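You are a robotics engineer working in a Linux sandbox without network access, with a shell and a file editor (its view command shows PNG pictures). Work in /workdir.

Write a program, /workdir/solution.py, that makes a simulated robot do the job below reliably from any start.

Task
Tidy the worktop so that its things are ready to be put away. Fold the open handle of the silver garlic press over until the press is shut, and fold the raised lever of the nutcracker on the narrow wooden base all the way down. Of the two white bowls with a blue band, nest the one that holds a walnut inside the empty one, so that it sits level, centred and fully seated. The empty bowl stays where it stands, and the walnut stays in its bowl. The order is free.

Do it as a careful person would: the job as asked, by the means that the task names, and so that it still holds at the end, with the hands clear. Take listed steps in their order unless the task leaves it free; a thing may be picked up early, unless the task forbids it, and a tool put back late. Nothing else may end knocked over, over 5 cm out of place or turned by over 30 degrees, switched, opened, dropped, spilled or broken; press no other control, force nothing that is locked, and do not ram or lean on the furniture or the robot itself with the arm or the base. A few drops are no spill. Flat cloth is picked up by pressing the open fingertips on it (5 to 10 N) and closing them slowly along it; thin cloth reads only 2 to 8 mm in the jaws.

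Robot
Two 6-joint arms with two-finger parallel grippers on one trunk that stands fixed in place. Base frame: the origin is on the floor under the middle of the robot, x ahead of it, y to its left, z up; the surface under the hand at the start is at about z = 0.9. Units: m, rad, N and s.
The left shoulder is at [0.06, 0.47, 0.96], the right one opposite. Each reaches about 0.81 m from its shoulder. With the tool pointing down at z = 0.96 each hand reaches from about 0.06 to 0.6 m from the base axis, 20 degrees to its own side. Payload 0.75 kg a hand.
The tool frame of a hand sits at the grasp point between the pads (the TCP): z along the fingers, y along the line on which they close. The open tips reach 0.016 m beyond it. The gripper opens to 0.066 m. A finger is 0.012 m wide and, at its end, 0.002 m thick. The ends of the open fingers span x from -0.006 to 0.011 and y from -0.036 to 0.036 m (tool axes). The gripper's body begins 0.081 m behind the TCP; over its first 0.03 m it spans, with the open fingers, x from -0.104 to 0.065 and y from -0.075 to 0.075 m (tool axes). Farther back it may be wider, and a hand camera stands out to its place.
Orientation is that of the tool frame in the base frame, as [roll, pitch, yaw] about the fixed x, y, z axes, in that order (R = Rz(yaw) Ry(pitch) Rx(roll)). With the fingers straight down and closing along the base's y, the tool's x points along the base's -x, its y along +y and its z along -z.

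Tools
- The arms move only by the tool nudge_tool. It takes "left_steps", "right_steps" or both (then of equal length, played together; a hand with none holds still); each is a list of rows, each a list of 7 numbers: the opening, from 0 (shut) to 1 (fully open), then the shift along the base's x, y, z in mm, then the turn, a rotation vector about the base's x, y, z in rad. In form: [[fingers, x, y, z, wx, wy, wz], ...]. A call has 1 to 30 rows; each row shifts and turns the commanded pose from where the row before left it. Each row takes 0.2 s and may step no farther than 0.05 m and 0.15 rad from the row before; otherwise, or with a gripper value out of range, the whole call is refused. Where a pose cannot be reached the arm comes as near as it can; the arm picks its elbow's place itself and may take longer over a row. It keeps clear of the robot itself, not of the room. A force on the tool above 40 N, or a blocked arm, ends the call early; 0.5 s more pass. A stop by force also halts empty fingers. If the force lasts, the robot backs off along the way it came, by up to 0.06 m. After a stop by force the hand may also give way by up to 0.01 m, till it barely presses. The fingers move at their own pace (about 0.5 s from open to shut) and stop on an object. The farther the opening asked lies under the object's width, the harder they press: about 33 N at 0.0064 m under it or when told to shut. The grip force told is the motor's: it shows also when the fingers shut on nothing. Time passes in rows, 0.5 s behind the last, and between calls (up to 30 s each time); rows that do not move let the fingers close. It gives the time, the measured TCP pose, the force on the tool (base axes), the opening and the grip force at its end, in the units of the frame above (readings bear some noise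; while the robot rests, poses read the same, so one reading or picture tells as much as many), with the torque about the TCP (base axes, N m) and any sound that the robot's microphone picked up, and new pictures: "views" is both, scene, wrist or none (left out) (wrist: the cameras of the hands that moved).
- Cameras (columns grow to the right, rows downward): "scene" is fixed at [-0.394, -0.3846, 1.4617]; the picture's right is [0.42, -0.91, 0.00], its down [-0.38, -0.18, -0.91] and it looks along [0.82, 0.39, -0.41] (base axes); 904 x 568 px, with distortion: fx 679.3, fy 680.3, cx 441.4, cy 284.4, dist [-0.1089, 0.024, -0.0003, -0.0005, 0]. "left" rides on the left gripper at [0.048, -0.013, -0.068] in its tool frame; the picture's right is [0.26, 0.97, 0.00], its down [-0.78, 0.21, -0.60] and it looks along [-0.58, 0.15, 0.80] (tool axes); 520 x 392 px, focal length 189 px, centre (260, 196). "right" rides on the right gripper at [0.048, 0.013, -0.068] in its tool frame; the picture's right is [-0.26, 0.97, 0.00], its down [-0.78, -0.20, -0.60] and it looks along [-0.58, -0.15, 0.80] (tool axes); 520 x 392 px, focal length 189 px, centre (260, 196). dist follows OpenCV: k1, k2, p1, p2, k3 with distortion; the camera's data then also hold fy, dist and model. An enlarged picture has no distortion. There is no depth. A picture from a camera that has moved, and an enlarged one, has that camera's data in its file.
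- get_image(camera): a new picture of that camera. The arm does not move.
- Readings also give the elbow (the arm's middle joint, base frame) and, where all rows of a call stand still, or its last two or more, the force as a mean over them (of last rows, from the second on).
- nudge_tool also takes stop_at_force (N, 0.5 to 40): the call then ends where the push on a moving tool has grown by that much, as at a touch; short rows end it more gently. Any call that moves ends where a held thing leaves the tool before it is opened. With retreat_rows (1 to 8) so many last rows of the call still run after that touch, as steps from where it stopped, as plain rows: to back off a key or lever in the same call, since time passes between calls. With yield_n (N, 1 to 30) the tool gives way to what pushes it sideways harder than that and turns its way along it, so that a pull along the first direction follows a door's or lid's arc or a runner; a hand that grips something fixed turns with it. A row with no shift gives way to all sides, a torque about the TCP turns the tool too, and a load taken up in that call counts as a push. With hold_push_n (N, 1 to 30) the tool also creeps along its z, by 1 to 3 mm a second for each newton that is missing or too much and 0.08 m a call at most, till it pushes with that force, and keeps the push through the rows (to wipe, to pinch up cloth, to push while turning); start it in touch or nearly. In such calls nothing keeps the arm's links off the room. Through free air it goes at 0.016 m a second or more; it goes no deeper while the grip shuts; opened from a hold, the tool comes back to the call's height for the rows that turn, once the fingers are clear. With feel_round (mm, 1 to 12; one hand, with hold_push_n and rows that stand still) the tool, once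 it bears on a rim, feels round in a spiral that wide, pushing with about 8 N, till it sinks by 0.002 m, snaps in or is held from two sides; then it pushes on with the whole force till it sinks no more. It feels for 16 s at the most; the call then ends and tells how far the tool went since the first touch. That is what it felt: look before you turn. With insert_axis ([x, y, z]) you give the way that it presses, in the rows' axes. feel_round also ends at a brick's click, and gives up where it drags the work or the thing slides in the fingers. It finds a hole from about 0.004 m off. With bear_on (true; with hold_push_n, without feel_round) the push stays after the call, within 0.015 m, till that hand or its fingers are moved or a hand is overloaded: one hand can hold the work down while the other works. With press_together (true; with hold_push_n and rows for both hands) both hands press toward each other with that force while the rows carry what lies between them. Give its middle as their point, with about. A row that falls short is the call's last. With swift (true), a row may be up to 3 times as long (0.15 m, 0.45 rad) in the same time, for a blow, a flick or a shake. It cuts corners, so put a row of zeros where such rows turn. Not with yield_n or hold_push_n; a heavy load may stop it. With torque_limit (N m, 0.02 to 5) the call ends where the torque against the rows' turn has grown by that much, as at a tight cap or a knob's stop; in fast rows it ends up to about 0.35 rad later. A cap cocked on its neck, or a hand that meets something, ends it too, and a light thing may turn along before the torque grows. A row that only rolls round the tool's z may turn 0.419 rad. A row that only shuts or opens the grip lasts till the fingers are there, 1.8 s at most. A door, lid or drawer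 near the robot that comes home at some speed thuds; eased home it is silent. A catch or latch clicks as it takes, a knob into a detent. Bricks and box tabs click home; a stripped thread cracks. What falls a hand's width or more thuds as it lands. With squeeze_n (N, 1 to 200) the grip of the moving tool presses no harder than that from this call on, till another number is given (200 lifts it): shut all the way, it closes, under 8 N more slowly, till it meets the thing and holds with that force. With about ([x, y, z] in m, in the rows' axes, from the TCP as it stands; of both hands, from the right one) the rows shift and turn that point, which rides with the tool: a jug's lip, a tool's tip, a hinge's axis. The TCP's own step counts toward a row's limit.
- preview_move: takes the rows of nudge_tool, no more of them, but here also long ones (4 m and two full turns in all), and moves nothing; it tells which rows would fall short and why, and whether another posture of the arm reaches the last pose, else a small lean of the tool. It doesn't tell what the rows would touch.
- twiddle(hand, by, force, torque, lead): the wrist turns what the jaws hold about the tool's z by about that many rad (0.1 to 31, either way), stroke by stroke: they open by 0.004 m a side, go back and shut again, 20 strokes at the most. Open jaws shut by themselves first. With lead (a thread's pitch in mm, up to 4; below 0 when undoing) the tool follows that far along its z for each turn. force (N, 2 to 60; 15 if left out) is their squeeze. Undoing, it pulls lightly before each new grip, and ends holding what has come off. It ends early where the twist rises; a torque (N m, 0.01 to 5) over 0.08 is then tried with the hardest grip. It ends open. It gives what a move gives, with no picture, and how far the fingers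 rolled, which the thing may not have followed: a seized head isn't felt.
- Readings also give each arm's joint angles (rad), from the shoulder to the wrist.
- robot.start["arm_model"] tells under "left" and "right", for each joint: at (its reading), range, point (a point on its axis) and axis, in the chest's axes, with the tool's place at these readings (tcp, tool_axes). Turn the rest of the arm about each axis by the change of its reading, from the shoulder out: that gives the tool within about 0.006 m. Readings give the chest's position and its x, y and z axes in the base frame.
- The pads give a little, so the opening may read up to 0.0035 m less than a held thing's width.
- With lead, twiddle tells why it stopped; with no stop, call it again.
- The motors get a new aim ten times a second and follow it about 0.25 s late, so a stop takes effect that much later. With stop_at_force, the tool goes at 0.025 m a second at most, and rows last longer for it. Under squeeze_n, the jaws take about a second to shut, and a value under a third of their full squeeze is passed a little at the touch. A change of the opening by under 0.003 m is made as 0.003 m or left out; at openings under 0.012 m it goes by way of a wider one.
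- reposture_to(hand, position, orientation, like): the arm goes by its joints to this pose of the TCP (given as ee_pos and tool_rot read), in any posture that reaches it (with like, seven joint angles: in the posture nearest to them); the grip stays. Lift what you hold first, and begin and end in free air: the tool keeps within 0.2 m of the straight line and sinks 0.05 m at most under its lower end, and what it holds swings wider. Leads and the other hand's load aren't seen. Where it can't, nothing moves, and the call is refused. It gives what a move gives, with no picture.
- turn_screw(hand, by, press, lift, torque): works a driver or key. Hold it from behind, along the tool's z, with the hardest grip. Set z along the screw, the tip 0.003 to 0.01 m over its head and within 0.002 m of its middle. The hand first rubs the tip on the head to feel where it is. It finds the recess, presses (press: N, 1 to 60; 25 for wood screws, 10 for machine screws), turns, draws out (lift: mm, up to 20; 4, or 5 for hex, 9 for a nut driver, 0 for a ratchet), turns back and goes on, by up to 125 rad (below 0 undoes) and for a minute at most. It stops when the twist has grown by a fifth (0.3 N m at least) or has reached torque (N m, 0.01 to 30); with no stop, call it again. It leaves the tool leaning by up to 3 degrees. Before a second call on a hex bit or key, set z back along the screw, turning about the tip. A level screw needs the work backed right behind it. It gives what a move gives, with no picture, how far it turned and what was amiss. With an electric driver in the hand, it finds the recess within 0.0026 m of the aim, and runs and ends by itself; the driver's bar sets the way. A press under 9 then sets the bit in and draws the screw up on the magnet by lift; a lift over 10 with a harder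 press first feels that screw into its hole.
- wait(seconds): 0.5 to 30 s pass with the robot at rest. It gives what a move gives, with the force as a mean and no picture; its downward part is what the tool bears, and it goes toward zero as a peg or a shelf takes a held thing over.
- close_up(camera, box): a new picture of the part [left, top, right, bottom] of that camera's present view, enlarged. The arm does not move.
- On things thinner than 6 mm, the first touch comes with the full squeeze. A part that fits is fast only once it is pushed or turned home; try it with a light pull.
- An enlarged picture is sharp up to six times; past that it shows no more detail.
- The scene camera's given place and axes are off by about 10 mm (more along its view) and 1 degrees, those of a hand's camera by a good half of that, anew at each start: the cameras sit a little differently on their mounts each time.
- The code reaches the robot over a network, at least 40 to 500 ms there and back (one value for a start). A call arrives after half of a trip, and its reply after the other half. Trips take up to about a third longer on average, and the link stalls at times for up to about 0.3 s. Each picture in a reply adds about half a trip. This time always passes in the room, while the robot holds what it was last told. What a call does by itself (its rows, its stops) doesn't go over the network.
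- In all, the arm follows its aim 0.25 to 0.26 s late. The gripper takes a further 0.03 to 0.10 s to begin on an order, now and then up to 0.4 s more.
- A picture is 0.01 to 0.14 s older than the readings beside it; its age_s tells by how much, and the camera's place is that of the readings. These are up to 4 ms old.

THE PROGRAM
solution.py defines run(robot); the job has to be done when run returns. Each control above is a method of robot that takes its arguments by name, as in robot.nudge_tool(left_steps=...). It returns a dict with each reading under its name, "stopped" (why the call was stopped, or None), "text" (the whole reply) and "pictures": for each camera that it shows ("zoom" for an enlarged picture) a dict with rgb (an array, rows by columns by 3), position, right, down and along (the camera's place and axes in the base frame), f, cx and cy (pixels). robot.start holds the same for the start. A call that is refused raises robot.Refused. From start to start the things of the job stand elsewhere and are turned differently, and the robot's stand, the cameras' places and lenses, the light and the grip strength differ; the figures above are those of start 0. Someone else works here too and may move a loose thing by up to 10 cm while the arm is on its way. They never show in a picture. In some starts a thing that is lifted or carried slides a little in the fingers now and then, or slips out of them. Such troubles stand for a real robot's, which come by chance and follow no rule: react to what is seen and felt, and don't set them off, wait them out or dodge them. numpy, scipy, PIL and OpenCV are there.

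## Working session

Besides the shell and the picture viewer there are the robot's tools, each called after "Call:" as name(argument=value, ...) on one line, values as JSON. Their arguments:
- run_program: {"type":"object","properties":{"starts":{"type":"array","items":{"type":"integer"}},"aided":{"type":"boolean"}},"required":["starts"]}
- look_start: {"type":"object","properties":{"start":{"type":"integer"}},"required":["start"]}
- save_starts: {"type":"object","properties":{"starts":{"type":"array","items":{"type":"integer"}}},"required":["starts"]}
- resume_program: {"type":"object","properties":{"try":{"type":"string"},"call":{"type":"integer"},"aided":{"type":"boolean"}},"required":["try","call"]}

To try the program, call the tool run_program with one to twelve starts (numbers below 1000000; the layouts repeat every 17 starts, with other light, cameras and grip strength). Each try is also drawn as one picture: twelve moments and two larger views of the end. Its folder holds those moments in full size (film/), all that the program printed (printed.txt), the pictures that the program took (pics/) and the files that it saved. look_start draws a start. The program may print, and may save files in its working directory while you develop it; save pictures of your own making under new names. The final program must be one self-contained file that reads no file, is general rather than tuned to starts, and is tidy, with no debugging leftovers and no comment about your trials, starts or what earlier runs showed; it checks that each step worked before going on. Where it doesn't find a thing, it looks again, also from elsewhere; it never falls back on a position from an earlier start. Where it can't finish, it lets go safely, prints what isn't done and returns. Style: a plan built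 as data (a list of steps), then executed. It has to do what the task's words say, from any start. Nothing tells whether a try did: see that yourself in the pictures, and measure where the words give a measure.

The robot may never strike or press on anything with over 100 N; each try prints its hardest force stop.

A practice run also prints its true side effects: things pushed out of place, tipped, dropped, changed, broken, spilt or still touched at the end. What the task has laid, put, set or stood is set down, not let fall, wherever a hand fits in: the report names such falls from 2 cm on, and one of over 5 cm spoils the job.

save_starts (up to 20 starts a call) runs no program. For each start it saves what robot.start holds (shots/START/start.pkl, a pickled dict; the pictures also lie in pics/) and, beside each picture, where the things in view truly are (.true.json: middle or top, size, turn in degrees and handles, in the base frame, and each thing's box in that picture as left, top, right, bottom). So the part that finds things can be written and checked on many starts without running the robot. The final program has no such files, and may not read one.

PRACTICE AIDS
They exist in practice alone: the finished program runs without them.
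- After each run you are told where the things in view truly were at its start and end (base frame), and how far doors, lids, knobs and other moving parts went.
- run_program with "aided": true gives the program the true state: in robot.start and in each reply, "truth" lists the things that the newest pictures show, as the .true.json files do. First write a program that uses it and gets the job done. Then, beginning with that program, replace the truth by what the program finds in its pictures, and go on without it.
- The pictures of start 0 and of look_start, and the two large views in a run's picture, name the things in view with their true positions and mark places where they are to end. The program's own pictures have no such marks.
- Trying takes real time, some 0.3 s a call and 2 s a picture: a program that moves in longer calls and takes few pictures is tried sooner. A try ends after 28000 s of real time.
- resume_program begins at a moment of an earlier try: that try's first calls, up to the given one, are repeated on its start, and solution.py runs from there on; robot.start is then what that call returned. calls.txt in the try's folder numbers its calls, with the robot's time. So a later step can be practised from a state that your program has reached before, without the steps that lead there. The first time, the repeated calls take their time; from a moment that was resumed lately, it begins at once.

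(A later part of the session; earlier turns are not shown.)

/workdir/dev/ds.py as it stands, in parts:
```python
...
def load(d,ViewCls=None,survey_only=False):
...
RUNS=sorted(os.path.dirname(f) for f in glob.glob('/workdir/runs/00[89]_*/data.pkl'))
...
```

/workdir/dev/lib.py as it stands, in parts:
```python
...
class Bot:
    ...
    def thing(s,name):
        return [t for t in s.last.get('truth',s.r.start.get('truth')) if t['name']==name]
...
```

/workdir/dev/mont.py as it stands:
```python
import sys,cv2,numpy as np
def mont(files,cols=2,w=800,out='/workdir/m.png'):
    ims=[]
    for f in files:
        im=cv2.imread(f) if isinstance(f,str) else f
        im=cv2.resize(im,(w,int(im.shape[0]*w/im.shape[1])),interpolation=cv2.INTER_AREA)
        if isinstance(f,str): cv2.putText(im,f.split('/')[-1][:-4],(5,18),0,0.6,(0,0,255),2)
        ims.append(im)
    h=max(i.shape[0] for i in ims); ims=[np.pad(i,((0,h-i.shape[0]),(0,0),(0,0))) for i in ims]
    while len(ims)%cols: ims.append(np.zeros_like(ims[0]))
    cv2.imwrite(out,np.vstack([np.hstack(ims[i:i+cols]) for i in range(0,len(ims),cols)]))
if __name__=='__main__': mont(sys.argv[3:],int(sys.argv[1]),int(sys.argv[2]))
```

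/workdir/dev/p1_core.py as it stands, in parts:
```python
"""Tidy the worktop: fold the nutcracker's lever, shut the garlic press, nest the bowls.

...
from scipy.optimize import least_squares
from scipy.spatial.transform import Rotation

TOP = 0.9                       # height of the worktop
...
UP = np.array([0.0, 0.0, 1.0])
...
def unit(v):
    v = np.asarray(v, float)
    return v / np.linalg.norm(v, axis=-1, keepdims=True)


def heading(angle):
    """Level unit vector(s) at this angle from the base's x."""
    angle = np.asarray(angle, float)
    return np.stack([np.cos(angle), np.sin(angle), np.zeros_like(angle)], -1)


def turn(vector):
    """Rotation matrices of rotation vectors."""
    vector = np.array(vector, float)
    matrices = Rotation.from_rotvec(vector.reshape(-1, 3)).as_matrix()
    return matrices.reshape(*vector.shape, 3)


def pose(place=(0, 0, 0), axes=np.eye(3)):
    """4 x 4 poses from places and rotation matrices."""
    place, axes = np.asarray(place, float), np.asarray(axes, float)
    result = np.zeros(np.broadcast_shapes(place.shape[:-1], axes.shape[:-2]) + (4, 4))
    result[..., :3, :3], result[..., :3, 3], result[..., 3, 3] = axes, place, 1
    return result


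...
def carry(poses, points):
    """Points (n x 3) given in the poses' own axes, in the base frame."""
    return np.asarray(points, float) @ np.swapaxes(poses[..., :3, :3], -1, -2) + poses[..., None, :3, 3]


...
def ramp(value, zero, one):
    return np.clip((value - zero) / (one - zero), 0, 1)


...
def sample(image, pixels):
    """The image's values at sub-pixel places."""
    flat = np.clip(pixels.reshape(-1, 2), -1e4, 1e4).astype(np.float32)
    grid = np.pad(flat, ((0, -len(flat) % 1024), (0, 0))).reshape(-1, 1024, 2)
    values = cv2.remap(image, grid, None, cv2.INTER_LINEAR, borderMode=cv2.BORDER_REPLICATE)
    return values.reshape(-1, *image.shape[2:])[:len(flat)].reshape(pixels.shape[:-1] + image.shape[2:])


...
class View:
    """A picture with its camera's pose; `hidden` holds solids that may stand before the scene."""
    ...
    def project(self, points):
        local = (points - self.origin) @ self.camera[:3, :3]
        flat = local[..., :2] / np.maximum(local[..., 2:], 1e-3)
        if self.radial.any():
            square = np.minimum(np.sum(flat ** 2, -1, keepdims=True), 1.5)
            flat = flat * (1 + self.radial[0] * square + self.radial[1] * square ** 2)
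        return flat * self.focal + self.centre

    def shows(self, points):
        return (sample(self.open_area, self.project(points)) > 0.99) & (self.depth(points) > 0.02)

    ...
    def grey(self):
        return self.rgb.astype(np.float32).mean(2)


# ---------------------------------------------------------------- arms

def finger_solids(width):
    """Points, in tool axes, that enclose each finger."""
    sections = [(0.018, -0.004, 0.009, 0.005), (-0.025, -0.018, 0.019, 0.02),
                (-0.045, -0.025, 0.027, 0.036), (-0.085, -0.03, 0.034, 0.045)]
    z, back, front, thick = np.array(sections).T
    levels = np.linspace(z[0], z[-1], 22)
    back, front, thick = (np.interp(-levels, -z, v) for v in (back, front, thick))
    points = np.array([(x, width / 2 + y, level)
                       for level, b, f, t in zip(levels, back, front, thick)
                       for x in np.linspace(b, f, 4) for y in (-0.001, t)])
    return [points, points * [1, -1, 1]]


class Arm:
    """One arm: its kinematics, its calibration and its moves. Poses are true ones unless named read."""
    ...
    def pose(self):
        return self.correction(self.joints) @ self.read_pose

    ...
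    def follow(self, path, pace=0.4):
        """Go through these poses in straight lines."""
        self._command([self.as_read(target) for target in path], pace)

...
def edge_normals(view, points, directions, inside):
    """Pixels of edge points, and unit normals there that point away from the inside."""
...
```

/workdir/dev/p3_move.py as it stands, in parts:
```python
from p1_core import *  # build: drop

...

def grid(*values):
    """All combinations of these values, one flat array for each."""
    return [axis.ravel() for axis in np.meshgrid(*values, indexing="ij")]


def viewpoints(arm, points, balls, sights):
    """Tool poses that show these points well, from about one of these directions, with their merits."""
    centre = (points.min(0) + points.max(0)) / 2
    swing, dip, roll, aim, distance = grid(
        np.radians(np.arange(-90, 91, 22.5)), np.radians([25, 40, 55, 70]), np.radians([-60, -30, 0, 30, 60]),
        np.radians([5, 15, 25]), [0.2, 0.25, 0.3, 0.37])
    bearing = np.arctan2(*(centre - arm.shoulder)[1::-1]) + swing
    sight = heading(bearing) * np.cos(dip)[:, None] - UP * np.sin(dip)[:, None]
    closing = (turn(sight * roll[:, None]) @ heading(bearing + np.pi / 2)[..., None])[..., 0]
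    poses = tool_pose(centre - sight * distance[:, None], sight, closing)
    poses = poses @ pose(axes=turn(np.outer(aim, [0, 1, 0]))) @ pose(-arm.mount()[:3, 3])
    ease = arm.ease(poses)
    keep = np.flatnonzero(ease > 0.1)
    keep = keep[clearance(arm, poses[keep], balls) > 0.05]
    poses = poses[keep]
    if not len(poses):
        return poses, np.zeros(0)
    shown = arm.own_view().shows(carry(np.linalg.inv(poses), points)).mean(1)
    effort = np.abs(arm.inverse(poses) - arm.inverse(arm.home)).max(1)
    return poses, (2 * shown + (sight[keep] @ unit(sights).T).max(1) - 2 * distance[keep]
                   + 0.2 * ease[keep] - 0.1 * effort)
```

View /workdir/m.png

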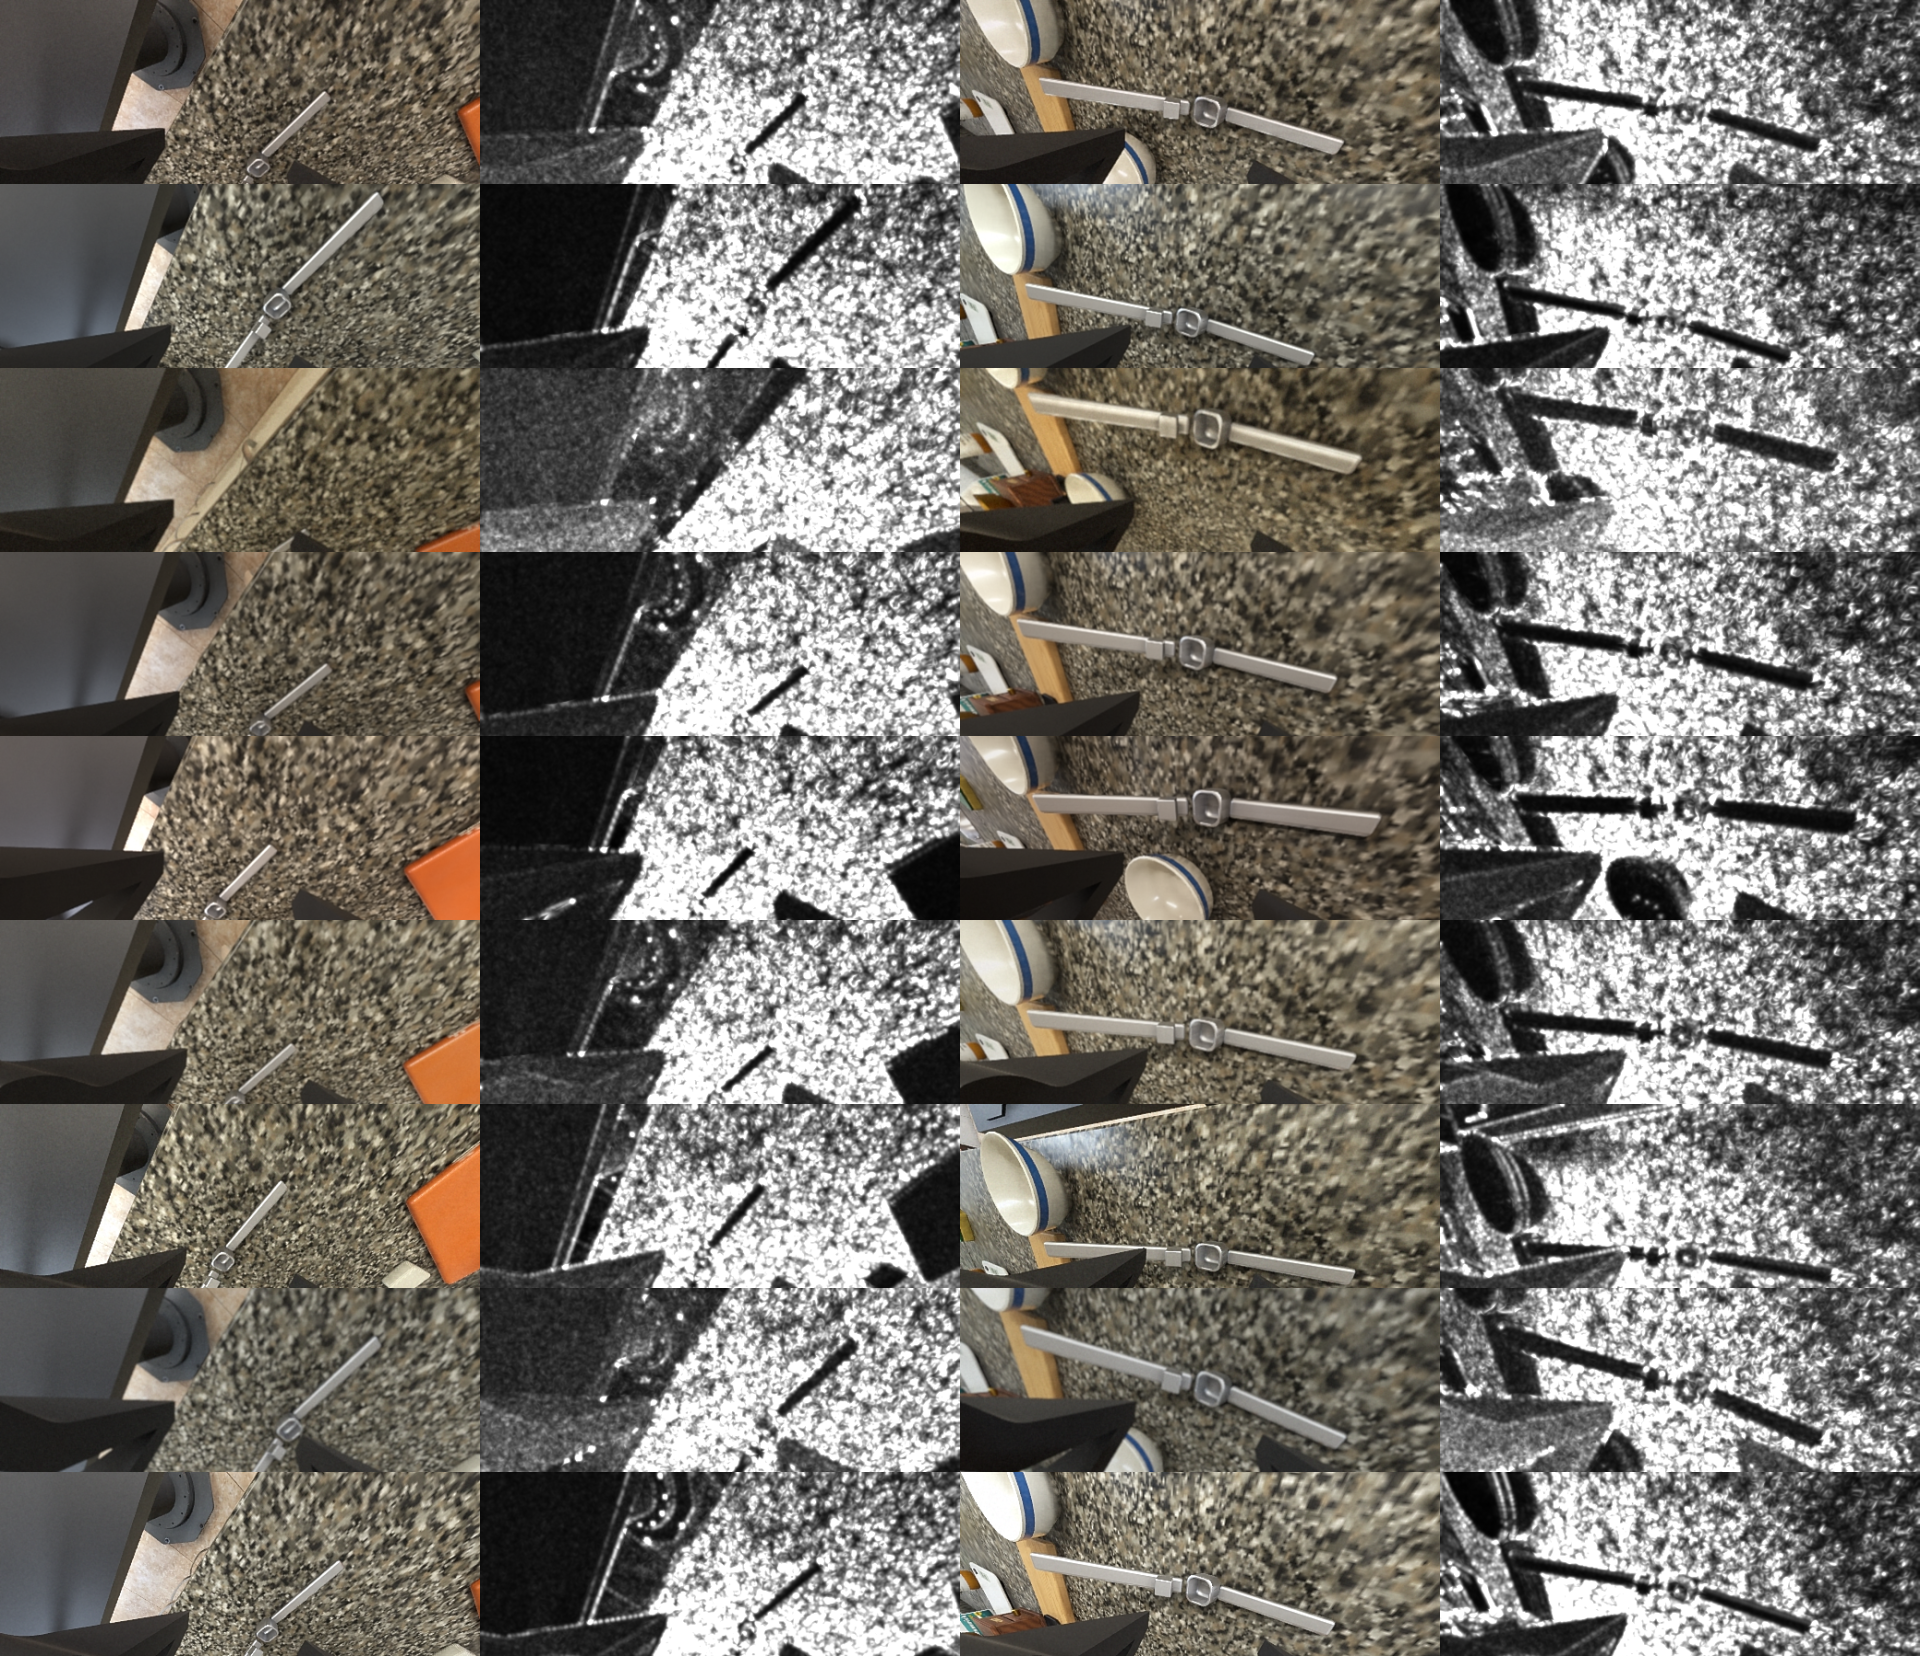

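```bash
cd /workdir; cat > dev/f2.py <<'EOF'
from ds import *
np.set_printoptions(precision=2,suppress=True,linewidth=170)
def feats(v):
    g=np.log(v.grey+12); gx,gy=cv2.Sobel(g,5,1,0,ksize=1),cv2.Sobel(g,5,0,1,ksize=1)
    a,b,c=[cv2.GaussianBlur(x,(0,0),1.3) for x in(gx*gx,gx*gy,gy*gy)]
    l=np.sqrt(np.maximum((a+c)/2-np.sqrt((a-c)**2/4+b*b),0)); ref=np.percentile(l[v.open_area>0],80)
    col=v.rgb/v.rgb[(l>ref)&(v.open_area>0)].mean(0); 
    return np.dstack([col.mean(2),(col[...,0]-col[...,2])/(col.sum(2)+.3),(2*col[...,1]-col[...,0]-col[...,2])/(col.sum(2)+.3),l/ref]).astype(np.float32)
S={}
for d in RUNS:
    A,V,T=load(d)
    for v in V:
        F=feats(v); N,G,B=T['N'],T['G'],T['B']
        az=np.arctan2(*(v.origin-B)[1::-1])
        P=dict(base=N+np.c_[np.linspace(-.2,-.09,9),np.zeros(9),np.full(9,-.042)],handle=N+np.outer(np.linspace(.17,.23,9),[-.174,0,.985]),
               lower=G+np.c_[np.zeros(9),np.linspace(.06,.14,9),np.full(9,-.02)],upper=G+np.outer(np.linspace(.06,.14,9),[0,-.87,.49]),
               inner=B+[0,0,.955]-.062*heading(az+np.linspace(-1,1,9)),granite=B+[.1,.2,.9]+.04*heading(np.arange(9))+[-.13,0,0])
        for k,p in P.items():
            if v.shows(p).all() and v.tag==dict(base='N',handle='N',lower='G',upper='G',inner='B',granite='G')[k]:
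                f=sample(F,v.project(p)); S.setdefault(k,[]).append(np.median(f,0))
for k,s in S.items(): print(k,len(s)); print(np.percentile(s,[0,10,50,90,100],axis=0).T)
EOF
python3 dev/f2.py
```

```text
lower 27
[[ 0.73  1.3   1.75  2.48  2.97]
 [-0.07 -0.06 -0.05 -0.03 -0.  ]
 [-0.03 -0.03 -0.02 -0.01  0.01]
 [ 0.04  0.05  0.12  0.55  1.27]]
upper 25
[[ 1.17  1.49  1.86  2.23  3.06]
 [-0.08 -0.06 -0.05 -0.04 -0.04]
 [-0.03 -0.03 -0.02 -0.01 -0.01]
 [ 0.04  0.05  0.1   0.16  0.2 ]]
inner 16
[[ 1.92  2.08  2.54  2.76  2.78]
 [-0.06 -0.05 -0.04 -0.02 -0.02]
 [-0.02 -0.01 -0.01  0.    0.01]
 [ 0.02  0.02  0.05  0.08  0.16]]
base 18
[[1.71 1.73 1.83 1.88 1.89]
 [0.1  0.12 0.13 0.14 0.15]
 [0.03 0.03 0.04 0.04 0.04]
 [0.03 0.04 0.05 0.11 0.12]]
handle 17
[[1.3  1.42 1.62 1.75 1.85]
 [0.09 0.12 0.15 0.17 0.17]
 [0.01 0.02 0.03 0.04 0.04]
 [0.04 0.04 0.07 0.11 0.11]]
granite 2
[[ 1.26  1.28  1.34  1.4   1.41]
 [-0.02 -0.02 -0.01 -0.01 -0.  ]
 [-0.01 -0.01 -0.    0.    0.  ]
 [ 0.58  0.63  0.83  1.02  1.07]]
```

```bash
cd /workdir; python3 - <<'EOF'
s=open('dev/p1_core.py').read()
s=s.replace('''        return self.rgb.astype(np.float32).mean(2)
''','''        return self.rgb.astype(np.float32).mean(2)

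    @cached_property
    def materials(self):
        """For each material, how much each pixel looks like it. The speckled worktop gives the neutral colour."""
        across, down = np.gradient(np.log(self.grey + 12))
        a, b, c = (cv2.GaussianBlur(v, (0, 0), 1.3) for v in (across ** 2, across * down, down ** 2))
        rough = np.sqrt(np.maximum((a + c) / 2 - np.hypot((a - c) / 2, b), 0)) * self.open_area
        rough /= np.percentile(rough[self.open_area > 0], 80)
        colour = cv2.GaussianBlur(self.rgb.astype(np.float32), (0, 0), 0.6) / self.rgb[rough > 1].mean(0)
        light = colour.mean(2)
        warm = (colour[..., 0] - colour[..., 2]) / (3 * light + 0.3)
        neutral = ramp(np.abs(warm + 0.05), 0.15, 0.07)
        wood = ramp(warm, 0.02, 0.1) * ramp(warm, 0.32, 0.24) * ramp(light, 0.4, 1.1)
        plain = ramp(rough, 0.5, 0.2)
        maps = dict(blue=ramp(warm, -0.08, -0.25), wood=wood, plain_wood=plain * wood, dark=ramp(light, 1.3, 0.2),
                    pale=neutral * ramp(np.sqrt(light), 0.8, 1.7), plain_pale=plain * neutral * ramp(light, 0.6, 1.1))
        return {name: image.astype(np.float32) for name, image in maps.items()}
''')
s=s.replace("from scipy.spatial.transform import Rotation","from scipy.spatial import ConvexHull\nfrom scipy.spatial.transform import Rotation")
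open('dev/p1_core.py','w').write(s)
EOF
cat > dev/p2_see.py <<'EOF'
from p1_core import *  # build: drop


# ---------------------------------------------------------------- the things and their shapes

def grid(*values):
    """All combinations of these values, one flat array for each."""
    return [axis.ravel() for axis in np.meshgrid(*values, indexing="ij")]


def lattice(*values):
    return np.column_stack(grid(*values))


def circle(radius, height, count):
    return radius * heading(np.arange(count) * 2 * np.pi / count) + height * UP


class Bar:
    """A part along x, with a rectangular cross-section whose corners are rounded by `rounding`."""

    def __init__(self, material, xs, half_width, zs, rounding):
        self.material, self.xs, self.half_width, self.zs = material, xs, half_width, zs
        angles = (np.arange(16) + 0.5) * np.pi / 8
        y = np.sign(np.cos(angles)) * (half_width - rounding) + rounding * np.cos(angles)
        z = np.mean(zs) + np.sign(np.sin(angles)) * (np.ptp(zs) / 2 - rounding) + rounding * np.sin(angles)
        self.hull = ConvexHull([(x, *section) for x in xs for section in zip(y, z)])

    def edges(self, eye):
        """The outline seen from `eye`: its material, points, their directions, and points just inside."""
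        hull = self.hull
        facing = hull.equations @ np.append(eye, 1) > 0
        face, corner = np.nonzero(facing[:, None] & ~facing[hull.neighbors])
        starts, ends = (hull.points[hull.simplices[face, (corner + k) % 3]] for k in (1, 2))
        counts = np.round(np.linalg.norm(ends - starts, axis=1) / 0.004).astype(int)
        points = np.vstack([np.linspace(a, b, n + 2)[1:-1] for a, b, n in zip(starts, ends, counts)])
        directions = np.repeat(unit(ends - starts), counts, 0)
        return [(self.material, points, directions, 0.98 * points + 0.02 * hull.points.mean(0))]

    def balls(self):
        radius = np.ptp(self.zs) / 2
        across = max(self.half_width - radius, 0)
        centres = lattice(np.linspace(*self.xs, int(np.ptp(self.xs) / 0.02) + 2),
                          np.linspace(-across, across, int(np.ceil(across / 0.012)) + 1), [np.mean(self.zs)])
        return np.column_stack([centres, np.full(len(centres), radius + 0.002)])


class Thing:
    """Something made of rigid parts. Its state is a few numbers, from which its frames follow."""

    state = None

    def balls(self, state=None):
        """Balls (centre and radius) that stand for the thing's bulk."""
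        frames = self.frames(self.state if state is None else state)
        return np.vstack([np.column_stack([carry(frame, balls[:, :3]), balls[:, 3]])
                          for frame, parts in zip(frames, self.PARTS) for balls in (p.balls() for p in parts)])


class Hinged(Thing):
    """A base on the worktop with a handle on a level hinge.

    The state is the hinge's x and y, the heading of the handle when it lies flat, and the handle's angle.
    """

    SPREAD = np.array([0.01, 0.01, 0.05, 0.1])
    YAWS = np.radians(np.arange(0, 360, 4))

    def frames(self, state):
        base = pose([state[0], state[1], TOP + self.HINGE_HEIGHT], turn(state[2] * UP))
        return base, base @ pose(axes=turn([0, -state[3], 0]))

    def guess(self, x, y, yaw, angle):
        return np.array([x, y, yaw, angle])


class Nutcracker(Hinged):
    name = "nutcracker"
    HINGE_HEIGHT, RAISED, DOWN = 0.062, np.radians(80), np.radians(-7)
    PARTS = ([Bar("wood", (-0.027, 0.233), 0.055, (-0.062, -0.042), 0.003)],
             [Bar("dark", (0.02, 0.155), 0.006, (-0.005, 0.005), 0.001),
              Bar("wood", (0.155, 0.245), 0.012, (-0.012, 0.012), 0.012)])
    MARKS = ([("plain_wood", 0.6, lattice([0.09, 0.13, 0.17, 0.22], [-0.045, 0.045], [-0.042])),
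              ("plain_wood", -0.4, lattice([0.03, 0.09, 0.15, 0.21], [-0.08, 0.08], [-0.05])),
              ("plain_wood", -0.2, lattice([-0.05, 0.255], [-0.035, 0.035], [-0.05])),
              ("dark", 0.15, lattice([0.03, 0.05], [-0.012, 0.012], [-0.035]))],
             [("plain_wood", 0.15, lattice([0.17, 0.2, 0.23], [0], [0])),
              ("dark", 0.1, lattice([0.08, 0.11, 0.14], [0], [0]))])


class Press(Hinged):
    name = "garlic press"
    HINGE_HEIGHT, RAISED, DOWN = 0.031, np.radians(150), 0.0
    PARTS = ([Bar("pale", (0.035, 0.165), 0.009, (-0.026, -0.018), 0.003),
              Bar("pale", (0.003, 0.035), 0.016, (-0.031, -0.003), 0.003)],
             [Bar("pale", (0.005, 0.16), 0.009, (-0.002, 0.006), 0.003)])
    MARKS = ([("plain_pale", 0.5, lattice(np.linspace(0.045, 0.155, 8), [0], [-0.02])),
              ("plain_pale", -0.5, lattice(np.linspace(0.045, 0.155, 4), [-0.026, 0.026], [-0.02])),
              ("plain_pale", -0.1, lattice([0.185], [0], [-0.02]))],
             [("plain_pale", 0.5, lattice(np.linspace(0.05, 0.15, 8), [0], [0.002])),
              ("plain_pale", -0.4, lattice([0.05, 0.1, 0.15], [-0.026, 0.026], [0.002]))])


class BowlWall:
    """The wall of a bowl, in axes at the middle of its rim."""

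    RADIUS, HEIGHT, LEAN = 0.07, 0.071, np.radians(13)
    RINGS = [(0.0695, -0.005), (0.0675, -0.016)]       # the band's upper and lower edges: radius, height

    def edges(self, eye):
        outward = circle(1, 0, 72)
        tangents = np.cross(UP, outward)
        facing = np.sum(unit(eye - self.RADIUS * outward) * (outward * np.cos(self.LEAN) - UP * np.sin(self.LEAN)), 1)
        far, near = facing < -0.05, facing > 0.15
        rim = self.RADIUS * outward[far] - 0.001 * UP
        upper, lower = (radius * outward[near] + height * UP for radius, height in self.RINGS)
        return [("pale", rim, tangents[far], 0.98 * rim), ("blue", upper, tangents[near], lower),
                ("blue", lower, tangents[near], upper)]

    def balls(self):
        return np.vstack([np.column_stack([circle(r, z, n), np.full(n, size)])
                          for r, z, n, size in [(0.067, -0.005, 28, 0.006), (0.045, -0.035, 10, 0.02)]])


class Bowl(Thing):
    """The state is the middle of the rim and the bowl's tilt about the base's x and y."""

    SPREAD = np.array([0.01, 0.01, 0.005, 0.05, 0.05])
    YAWS = np.zeros(1)
    PARTS = ([BowlWall()],)
    MARKS = ([("plain_pale", 0.6, circle(0.058, -0.003, 12)), ("plain_pale", -0.6, circle(0.086, -0.003, 12)),
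              ("blue", 1.5, circle(0.069, -0.01, 16)), ("blue", -1.5, circle(0.045, -0.01, 8))],)

    def __init__(self, name):
        self.name = name

    def frames(self, state):
        return (pose(state[:3], turn([state[3], state[4], 0])),)

    def guess(self, x, y, yaw, rise):
        return np.array([x, y, TOP + BowlWall.HEIGHT + rise, 0, 0])


# ---------------------------------------------------------------- finding things in pictures

def evidence(views, material, points):
    """How much the points look like a material, as a mean over the views that show them."""
    total, weight = np.zeros(points.shape[:-1]), np.full(points.shape[:-1], 0.5)
    for view in views:
        pixels, depth = view.project(points), view.depth(points)
        share = sample(view.open_area, pixels) * (depth > 0.02) / np.maximum(depth, 0.2) ** 2
        total += share * sample(view.materials[material], pixels)
        weight += share
    return total / weight


def search(thing, views, low, high, yaws, settings):
    """Slide the thing's marks over a part of the worktop. Gives the best distinct states with their scores."""
    step, margin = 0.004, 68
    xs, ys = (np.arange(a - margin * step, b + margin * step, step) for a, b in zip(low, high))
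    floor = np.stack(np.meshgrid(xs, ys, [0], indexing="ij"), -1)[:, :, 0].astype(np.float32)
    rows, columns = len(xs) - 2 * margin, len(ys) - 2 * margin
    layers, scores = {}, np.zeros((len(settings), len(yaws), rows, columns), np.float32)
    for score, setting in zip(scores, settings):
        for frame, marks in zip(thing.frames(thing.guess(0, 0, 0, setting)), thing.MARKS):
            for material, weight, points in marks:
                for point in carry(frame, points):
                    key = material, round(point[2] / 0.005)
                    if key not in layers:
                        layers[key] = evidence(views, material, floor + point[2] * UP).astype(np.float32)
                    offsets = np.round(turn(np.outer(yaws, UP)) @ point / step).astype(int) + margin
                    for part, (i, j, _) in zip(score, offsets):
                        part += weight / len(points) * layers[key][i:i + rows, j:j + columns]
    found = []
    for _ in range(4):
        best = setting, yaw, i, j = np.unravel_index(scores.argmax(), scores.shape)
        found.append((scores[best], thing.guess(xs[i + margin], ys[j + margin], yaws[yaw], settings[setting])))
        scores[..., max(i - 15, 0):i + 16, max(j - 15, 0):j + 16] = -1
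    return found


def find_edges(view, material, points, directions, inside, reach):
    """Look across each edge point, up to `reach` metres, for the place where the material ends."""
    pixels, normals = edge_normals(view, points, directions, inside)
    offsets = np.arange(-16, 16.1, 0.5)
    lines = pixels[:, None] + offsets[:, None] * normals[:, None]
    sideways = normals[:, None, ::-1] * [1, -1]
    profiles = np.mean([sample(view.materials[material], lines + k * sideways) for k in (-2, -1, 0, 1, 2)], 0)
    steps = (sum(profiles[:, 4 - k:-4 - k] - profiles[:, 4 + k:len(offsets) - 4 + k] for k in (1, 2, 3, 4))) / 4
    limit = np.clip(reach * view.focal[0] / view.depth(points), 1.5, 13)[:, None]
    best = np.argmax(steps - (offsets[4:-4] / limit) ** 2 * 0.05 - (np.abs(offsets[4:-4]) > limit), 1)
    return pixels + offsets[4:-4][best, None] * normals, normals, steps[np.arange(len(best)), best]


def refine(thing, views, start, spread=None, reaches=(0.009, 0.006, 0.004, 0.003)):
    """Fit the thing's outline to the views. Gives the state and the share of the outline that is borne out."""
    spread = thing.SPREAD if spread is None else np.asarray(spread)
    state = np.array(start, float)
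    for reach in reaches:
        seen, total = [], 0
        for view in views:
            for index, (frame, parts) in enumerate(zip(thing.frames(state), thing.PARTS)):
                eye = (view.origin - frame[:3, 3]) @ frame[:3, :3]
                for material, points, directions, inside in (e for part in parts for e in part.edges(eye)):
                    shown = view.shows(carry(frame, points)) if len(points) else []
                    if np.any(shown):
                        found, normals, steps = find_edges(
                            view, material, carry(frame, points[shown]), directions[shown] @ frame[:3, :3].T,
                            carry(frame, inside[shown]), reach)
                        clear = steps > 0.1
                        seen.append((view, index, points[shown][clear], found[clear], normals[clear]))
                        total += len(clear)
        if total < 20:
            return state, 0.0

        def misfit(scaled):
            frames = thing.frames(start + scaled * spread)
            return np.concatenate([np.sum((view.project(carry(frames[index], points)) - found) * normals, 1)
                                   for view, index, points, found, normals in seen])

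        def weighed(scaled):
            gaps = misfit(scaled)
            return np.append(gaps / np.sqrt(1 + gaps ** 2 / 2), scaled)

        scaled = least_squares(weighed, (state - start) / spread, max_nfev=12, ftol=1e-4).x
        state = start + scaled * spread
    return state, np.sum(np.abs(misfit(scaled)) < 1.5) / total
EOF
sed -i 's/^from p1_core import \*  # build: drop/from p2_see import *  # build: drop/' dev/p3_move.py
python3 - <<'EOF'
s=open('/workdir/dev/p3_move.py').read()
a=s.index("def grid("); b=s.index("def viewpoints")
open('/workdir/dev/p3_move.py','w').write(s[:a]+s[b:])
EOF
cat > dev/f3.py <<'EOF'
from ds import *
from p2_see import *
import time
np.set_printoptions(precision=3,suppress=True,linewidth=170)
for d in RUNS:
    A,V,T=load(d,survey_only=True); S=[v for v in V if v.tag=='survey']; print(d[-3:],T['B'][:2])
    for th,k in((Bowl('b'),'B'),(Nutcracker(),'N'),(Press(),'G')):
        t=time.time(); f=search(th,S,(0.2,-0.6),(0.85,0.6),th.YAWS,[getattr(th,'RAISED',0)]); t1=time.time()
        print('  ',k,np.array([x[0] for x in f]),'%.1fs'%(t1-t),end=' ')
        for sc,st in f[:3 if k=='B' else 2]:
            s2,q=refine(th,S,st); print('|',s2-np.r_[T[k][:2],np.zeros(len(st)-2)],'%.2f'%q,end=' ')
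        print('%.1f'%(time.time()-t1))
EOF
python3 dev/f3.py
```

```text
100 [ 0.377 -0.155]
   B [0.939 0.728 0.305 0.301] 1.6s | [ 0.192  0.191  0.971  0.    -0.013] 0.98 | [ 0.002  0.002  0.971 -0.002 -0.004] 0.98 | [-0.157 -0.348  0.972 -0.005 -0.002] 0.14 1.0
   N [0.862 0.643 0.595 0.579] 3.1s | [0.005 0.004 3.147 1.381] 0.80 | [0.051 0.005 3.147 1.16 ] 0.51 1.5
   G [0.767 0.707 0.7   0.662] 4.2s | [-0.001  0.004  1.589  2.616] 0.70 | [-0.178  0.048  4.752  2.624] 0.08 1.0
101 [ 0.327 -0.104]
   B [0.83  0.715 0.305 0.273] 1.5s | [ 0.36   0.19   0.971  0.003 -0.017] 0.94 | [ 0.001 -0.005  0.971  0.001  0.004] 0.95 | [-0.11  -0.056  0.97  -0.043 -0.004] 0.09 0.7
   N [0.897 0.633 0.624 0.581] 3.1s | [ 0.003 -0.008  3.131  1.389] 0.82 | [ 0.071 -0.009  3.129  1.111] 0.46 1.1
   G [0.814 0.707 0.693 0.685] 3.2s | [ 0.004 -0.007  1.57   2.611] 0.65 | [-0.151 -0.214  4.675  2.627] 0.40 0.6
103 [ 0.427 -0.251]
   B [0.851 0.644 0.352 0.338] 1.8s | [ 0.242  0.106  0.972 -0.006 -0.016] 0.93 | [ 0.003  0.001  0.971 -0.    -0.002] 0.95 | [-0.151 -0.13   0.968  0.048 -0.024] 0.17 0.5
   N [0.835 0.615 0.536 0.517] 3.2s | [0.007 0.001 3.143 1.383] 0.73 | [0.061 0.002 3.147 1.372] 0.48 0.6
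   G [0.708 0.627 0.612 0.603] 2.9s | [ 0.002 -0.     1.587  2.626] 0.68 | [-0.19   0.545  1.566  2.579] 0.38 0.7
104 [ 0.377 -0.192]
   B [0.86  0.664 0.368 0.278] 1.1s | [ 0.278  0.14   0.971  0.003 -0.012] 0.93 | [-0.006 -0.005  0.971 -0.004 -0.007] 0.92 | [-0.165  0.021  0.974  0.014 -0.016] 0.08 0.4
   N [0.844 0.607 0.601 0.554] 2.3s | [-0.006 -0.008  3.131  1.381] 0.79 | [ 0.036 -0.008  3.132  1.52 ] 0.46 0.8
   G [0.853 0.645 0.639 0.629] 2.9s | [-0.004 -0.005  1.565  2.621] 0.71 | [-0.162  0.484  4.714  3.043] 0.49 0.5
105 [ 0.327 -0.239]
   B [0.854 0.633 0.311 0.252] 1.0s | [ 0.184  0.274  0.971  0.009 -0.022] 0.90 | [ 0.001 -0.004  0.972 -0.003 -0.003] 0.94 | [-0.128  0.099  0.972 -0.004 -0.008] 0.06 0.5
   N [0.897 0.621 0.596 0.595] 3.0s | [ 0.002 -0.006  3.133  1.403] 0.76 | [ 0.064 -0.006  3.132  1.67 ] 0.43 0.8
   G [0.838 0.743 0.692 0.678] 3.2s | [ 0.003 -0.004  1.575  2.62 ] 0.74 | [-0.158  0.363  4.733  2.546] 0.25 0.5
106 [ 0.377 -0.212]
   B [0.916 0.679 0.361 0.294] 1.1s | [ 0.263  0.109  0.972 -0.003 -0.012] 0.96 | [0.003 0.    0.971 0.001 0.001] 0.98 | [-0.164  0.088  0.971  0.005 -0.002] 0.08 0.4
   N [0.866 0.617 0.567 0.551] 2.9s | [0.005 0.001 3.142 1.382] 0.76 | [0.044 0.001 3.141 1.716] 0.43 0.8
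   G [0.769 0.753 0.715 0.702] 3.0s | [0.001 0.002 1.581 2.593] 0.70 | [-0.167 -0.074  1.601  2.643] 0.09 0.6
107 [ 0.327 -0.162]
   B [0.817 0.681 0.299 0.298] 1.0s | [ 0.182  0.159  0.971  0.004 -0.036] 0.88 | [ 0.007  0.002  0.973  0.006 -0.007] 0.94 | [-0.109  0.337  0.971  0.017 -0.007] 0.10 0.5
   N [0.923 0.635 0.62  0.582] 2.5s | [0.01  0.002 3.139 1.39 ] 0.71 | [-0.284  0.003 -0.004  1.489] 0.39 0.9
   G [0.822 0.79  0.788 0.741] 3.1s | [-0.146  0.103  4.636  2.634] 0.28 | [-0.151 -0.539  1.571  2.615] 0.23 0.4
108 [ 0.377 -0.084]
   B [0.785 0.676 0.369 0.333] 1.1s | [ 0.215  0.233  0.972  0.003 -0.016] 0.94 | [-0.003  0.005  0.972  0.002 -0.003] 0.94 | [-0.168 -0.063  0.968  0.008  0.019] 0.08 0.6
   N [0.881 0.649 0.625 0.568] 2.5s | [0.001 0.01  3.156 1.387] 0.83 | [0.057 0.009 3.145 1.188] 0.47 0.7
   G [0.841 0.726 0.688 0.681] 3.5s | [-0.009  0.007  1.6    2.609] 0.65 | [-0.169 -0.235  1.543  2.713] 0.30 0.6
109 [ 0.377 -0.162]
   B [0.968 0.766 0.34  0.29 ] 1.2s | [ 0.274  0.302  0.971  0.007 -0.012] 0.97 | [ 0.003 -0.006  0.971  0.001 -0.008] 0.98 | [-0.151 -0.003  0.974  0.    -0.02 ] 0.11 0.5
   N [0.843 0.605 0.597 0.563] 3.4s | [ 0.004 -0.011  3.122  1.386] 0.81 | [ 0.065 -0.012  3.122  1.108] 0.50 1.0
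   G [0.809 0.625 0.623 0.611] 3.1s | [ 0.008 -0.005  1.557  2.606] 0.67 | [-0.221  0.431  1.81   2.667] 0.09 0.7
```

```bash
cd /workdir; python3 - <<'EOF'
s=open('dev/p1_core.py').read()
s=s.replace("""plain_pale=plain * neutral * ramp(light, 0.6, 1.1))""","""plain_pale=plain * neutral * ramp(light, 0.6, 1.1),
                    plain=plain)""")
open('dev/p1_core.py','w').write(s)
s=open('dev/p2_see.py').read()
s=s.replace("""("plain_pale", -0.5, lattice(np.linspace(0.045, 0.155, 4), [-0.026, 0.026], [-0.02])),
              ("plain_pale", -0.1, lattice([0.185], [0], [-0.02]))],""","""("plain", -0.8, lattice(np.linspace(0.045, 0.155, 4), [-0.028, 0.028], [-0.025])),
              ("plain", -0.15, lattice([0.185], [0], [-0.025]))],""")
s=s.replace("""("plain_pale", -0.4, lattice([0.05, 0.1, 0.15], [-0.026, 0.026], [0.002]))""","""("plain_pale", -0.5, lattice([0.05, 0.1, 0.15], [-0.026, 0.026], [0.002]))""")
open('dev/p2_see.py','w').write(s)
EOF
cat > dev/f4.py <<'EOF'
from ds import *
from p2_see import *
from mont import mont
np.set_printoptions(precision=3,suppress=True,linewidth=170)
obs=[];st=[];ST={}
for d in RUNS:
    A,V,T=load(d); S=[v for v in V if v.tag=='survey']; ST[d]={}
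    for th,k in((Nutcracker(),'N'),(Press(),'G')):
        f=search(th,S,(0.2,-0.6),(0.85,0.6),th.YAWS,[th.RAISED]); s2,q=refine(th,V,f[0][1]); ST[d][k]=s2
        print(d[-3:],k,np.array([x[0] for x in f]),s2-np.r_[T[k][:2],0,0],'%.2f'%q)
    b=Bowl('b'); f=search(b,S,(0.2,-0.6),(0.85,0.6),b.YAWS,[0])
    for k,(sc,s) in zip('EB',f):
        s,q=refine(b,V,s,[.01,.01,1e-5,1e-5,1e-5]); ST[d][k]=s; st.append(s[:2])
        for v in V:
            if np.linalg.norm(v.origin-s[:3])>.4: continue
            for j,(m,p,di,ins) in enumerate(BowlWall().edges(v.origin-s[:3])):
                ok=v.shows(p+s[:3]) if len(p) else np.zeros(0,bool)
                if ok.sum()<3: continue
                fo,n,stp=find_edges(v,m,p[ok]+s[:3],di[ok],ins[ok]+s[:3],.004); c=stp>.2
                obs.append((len(st)-1,j,View(dict(rgb=v.rgb,f=v.focal[0],cx=v.centre[0],cy=v.centre[1]),v.camera),unit(p[ok][c]*[1,1,0]),fo[c],n[c]))
pickle.dump(ST,open('dev/states.pkl','wb'))
def res(x):
    return np.concatenate([((v.project(np.r_[x[6+2*i:8+2*i],.971]+u*x[2*j]+UP*x[2*j+1])-fo)*n).sum(1) for i,j,v,u,fo,n in obs])
o=least_squares(res,np.r_[.07,-.001,.0695,-.005,.0675,-.016,np.ravel(st)],loss='soft_l1',f_scale=.5,x_scale=.001); print(o.x[:6]*1000,np.median(abs(o.fun)))
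EOF
python3 dev/f4.py
```

```text
100 N [0.859 0.646 0.591 0.578] [0.005 0.004 3.149 1.393] 0.79
100 G [0.734 0.605 0.598 0.484] [0.002 0.003 1.584 2.627] 0.61
101 N [0.896 0.631 0.622 0.578] [ 0.005 -0.007  3.133  1.386] 0.78
101 G [0.765 0.491 0.456 0.454] [ 0.006 -0.003  1.567  2.619] 0.63
103 N [0.844 0.626 0.543 0.531] [0.006 0.003 3.147 1.388] 0.71
103 G [0.694 0.464 0.428 0.425] [0.003 0.001 1.582 2.622] 0.63
104 N [0.846 0.633 0.598 0.555] [-0.004 -0.008  3.13   1.395] 0.78
104 G [0.832 0.552 0.53  0.453] [-0.002 -0.004  1.563  2.622] 0.67
105 N [0.89  0.614 0.602 0.594] [ 0.005 -0.002  3.142  1.393] 0.75
105 G [0.785 0.49  0.478 0.43 ] [ 0.004 -0.001  1.574  2.623] 0.66
106 N [0.864 0.599 0.572 0.559] [0.006 0.002 3.144 1.389] 0.75
106 G [0.767 0.597 0.592 0.516] [0.002 0.003 1.578 2.593] 0.67
107 N [0.913 0.642 0.616 0.593] [0.008 0.007 3.15  1.391] 0.74
107 G [0.683 0.469 0.465 0.438] [0.005 0.009 1.589 2.622] 0.64
108 N [0.877 0.651 0.616 0.573] [0.002 0.012 3.157 1.393] 0.80
108 G [0.818 0.643 0.64  0.567] [-0.007  0.004  1.603  2.606] 0.59
109 N [0.852 0.639 0.603 0.58 ] [ 0.003 -0.009  3.128  1.394] 0.77
109 G [0.786 0.465 0.46  0.438] [ 0.007 -0.004  1.557  2.589] 0.62
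[ 70.015  -0.151  69.194  -6.035  67.646 -15.551] 0.3199219651439921
```

```bash
cd /workdir; sed -i 's/RINGS = \[(0.0695, -0.005), (0.0675, -0.016)\]/RINGS = [(0.0692, -0.006), (0.0676, -0.0156)]/; s/rim = self.RADIUS \* outward\[far\] - 0.001 \* UP/rim = self.RADIUS * outward[far]/' dev/p2_see.py
cat > dev/ov.py <<'EOF'
from p2_see import *
def overlay(v,things,k=3,crop=True,pad=20):
    im=cv2.resize(np.ascontiguousarray(v.rgb[:,:,::-1]),None,fx=k,fy=k,interpolation=cv2.INTER_CUBIC); U=[]
    for th,st in things:
        for fr,parts in zip(th.frames(st),th.PARTS):
            eye=(v.origin-fr[:3,3])@fr[:3,:3]
            for part in parts:
                for m,p,d,i in part.edges(eye):
                    if len(p):
                        P=carry(fr,p); u=v.project(P[v.shows(P)]); U.append(u)
                        for a in u*k+(k-1)/2: cv2.circle(im,tuple(a.round().astype(int)),1,(0,0,255),-1)
    U=np.vstack(U) if U else []
    if crop and len(U):
        lo=np.maximum(U.min(0)-pad,0).astype(int)*k; hi=(U.max(0)+pad).astype(int)*k; im=im[lo[1]:hi[1],lo[0]:hi[0]]
    return im
EOF
cat > dev/f5.py <<'EOF'
from ds import *
from ov import *
from mont import mont
ST=pickle.load(open('dev/states.pkl','rb')); d=RUNS[-1]; A,V,T=load(d)
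ims=[overlay(v,[(Press(),ST[d]['G'])]) for v in V if v.tag=='G'][:2]+[overlay(v,[(Nutcracker(),ST[d]['N'])]) for v in V if v.tag=='N']
mont(ims,2,850)
EOF
python3 dev/f5.py
```

```text
(no output)
```

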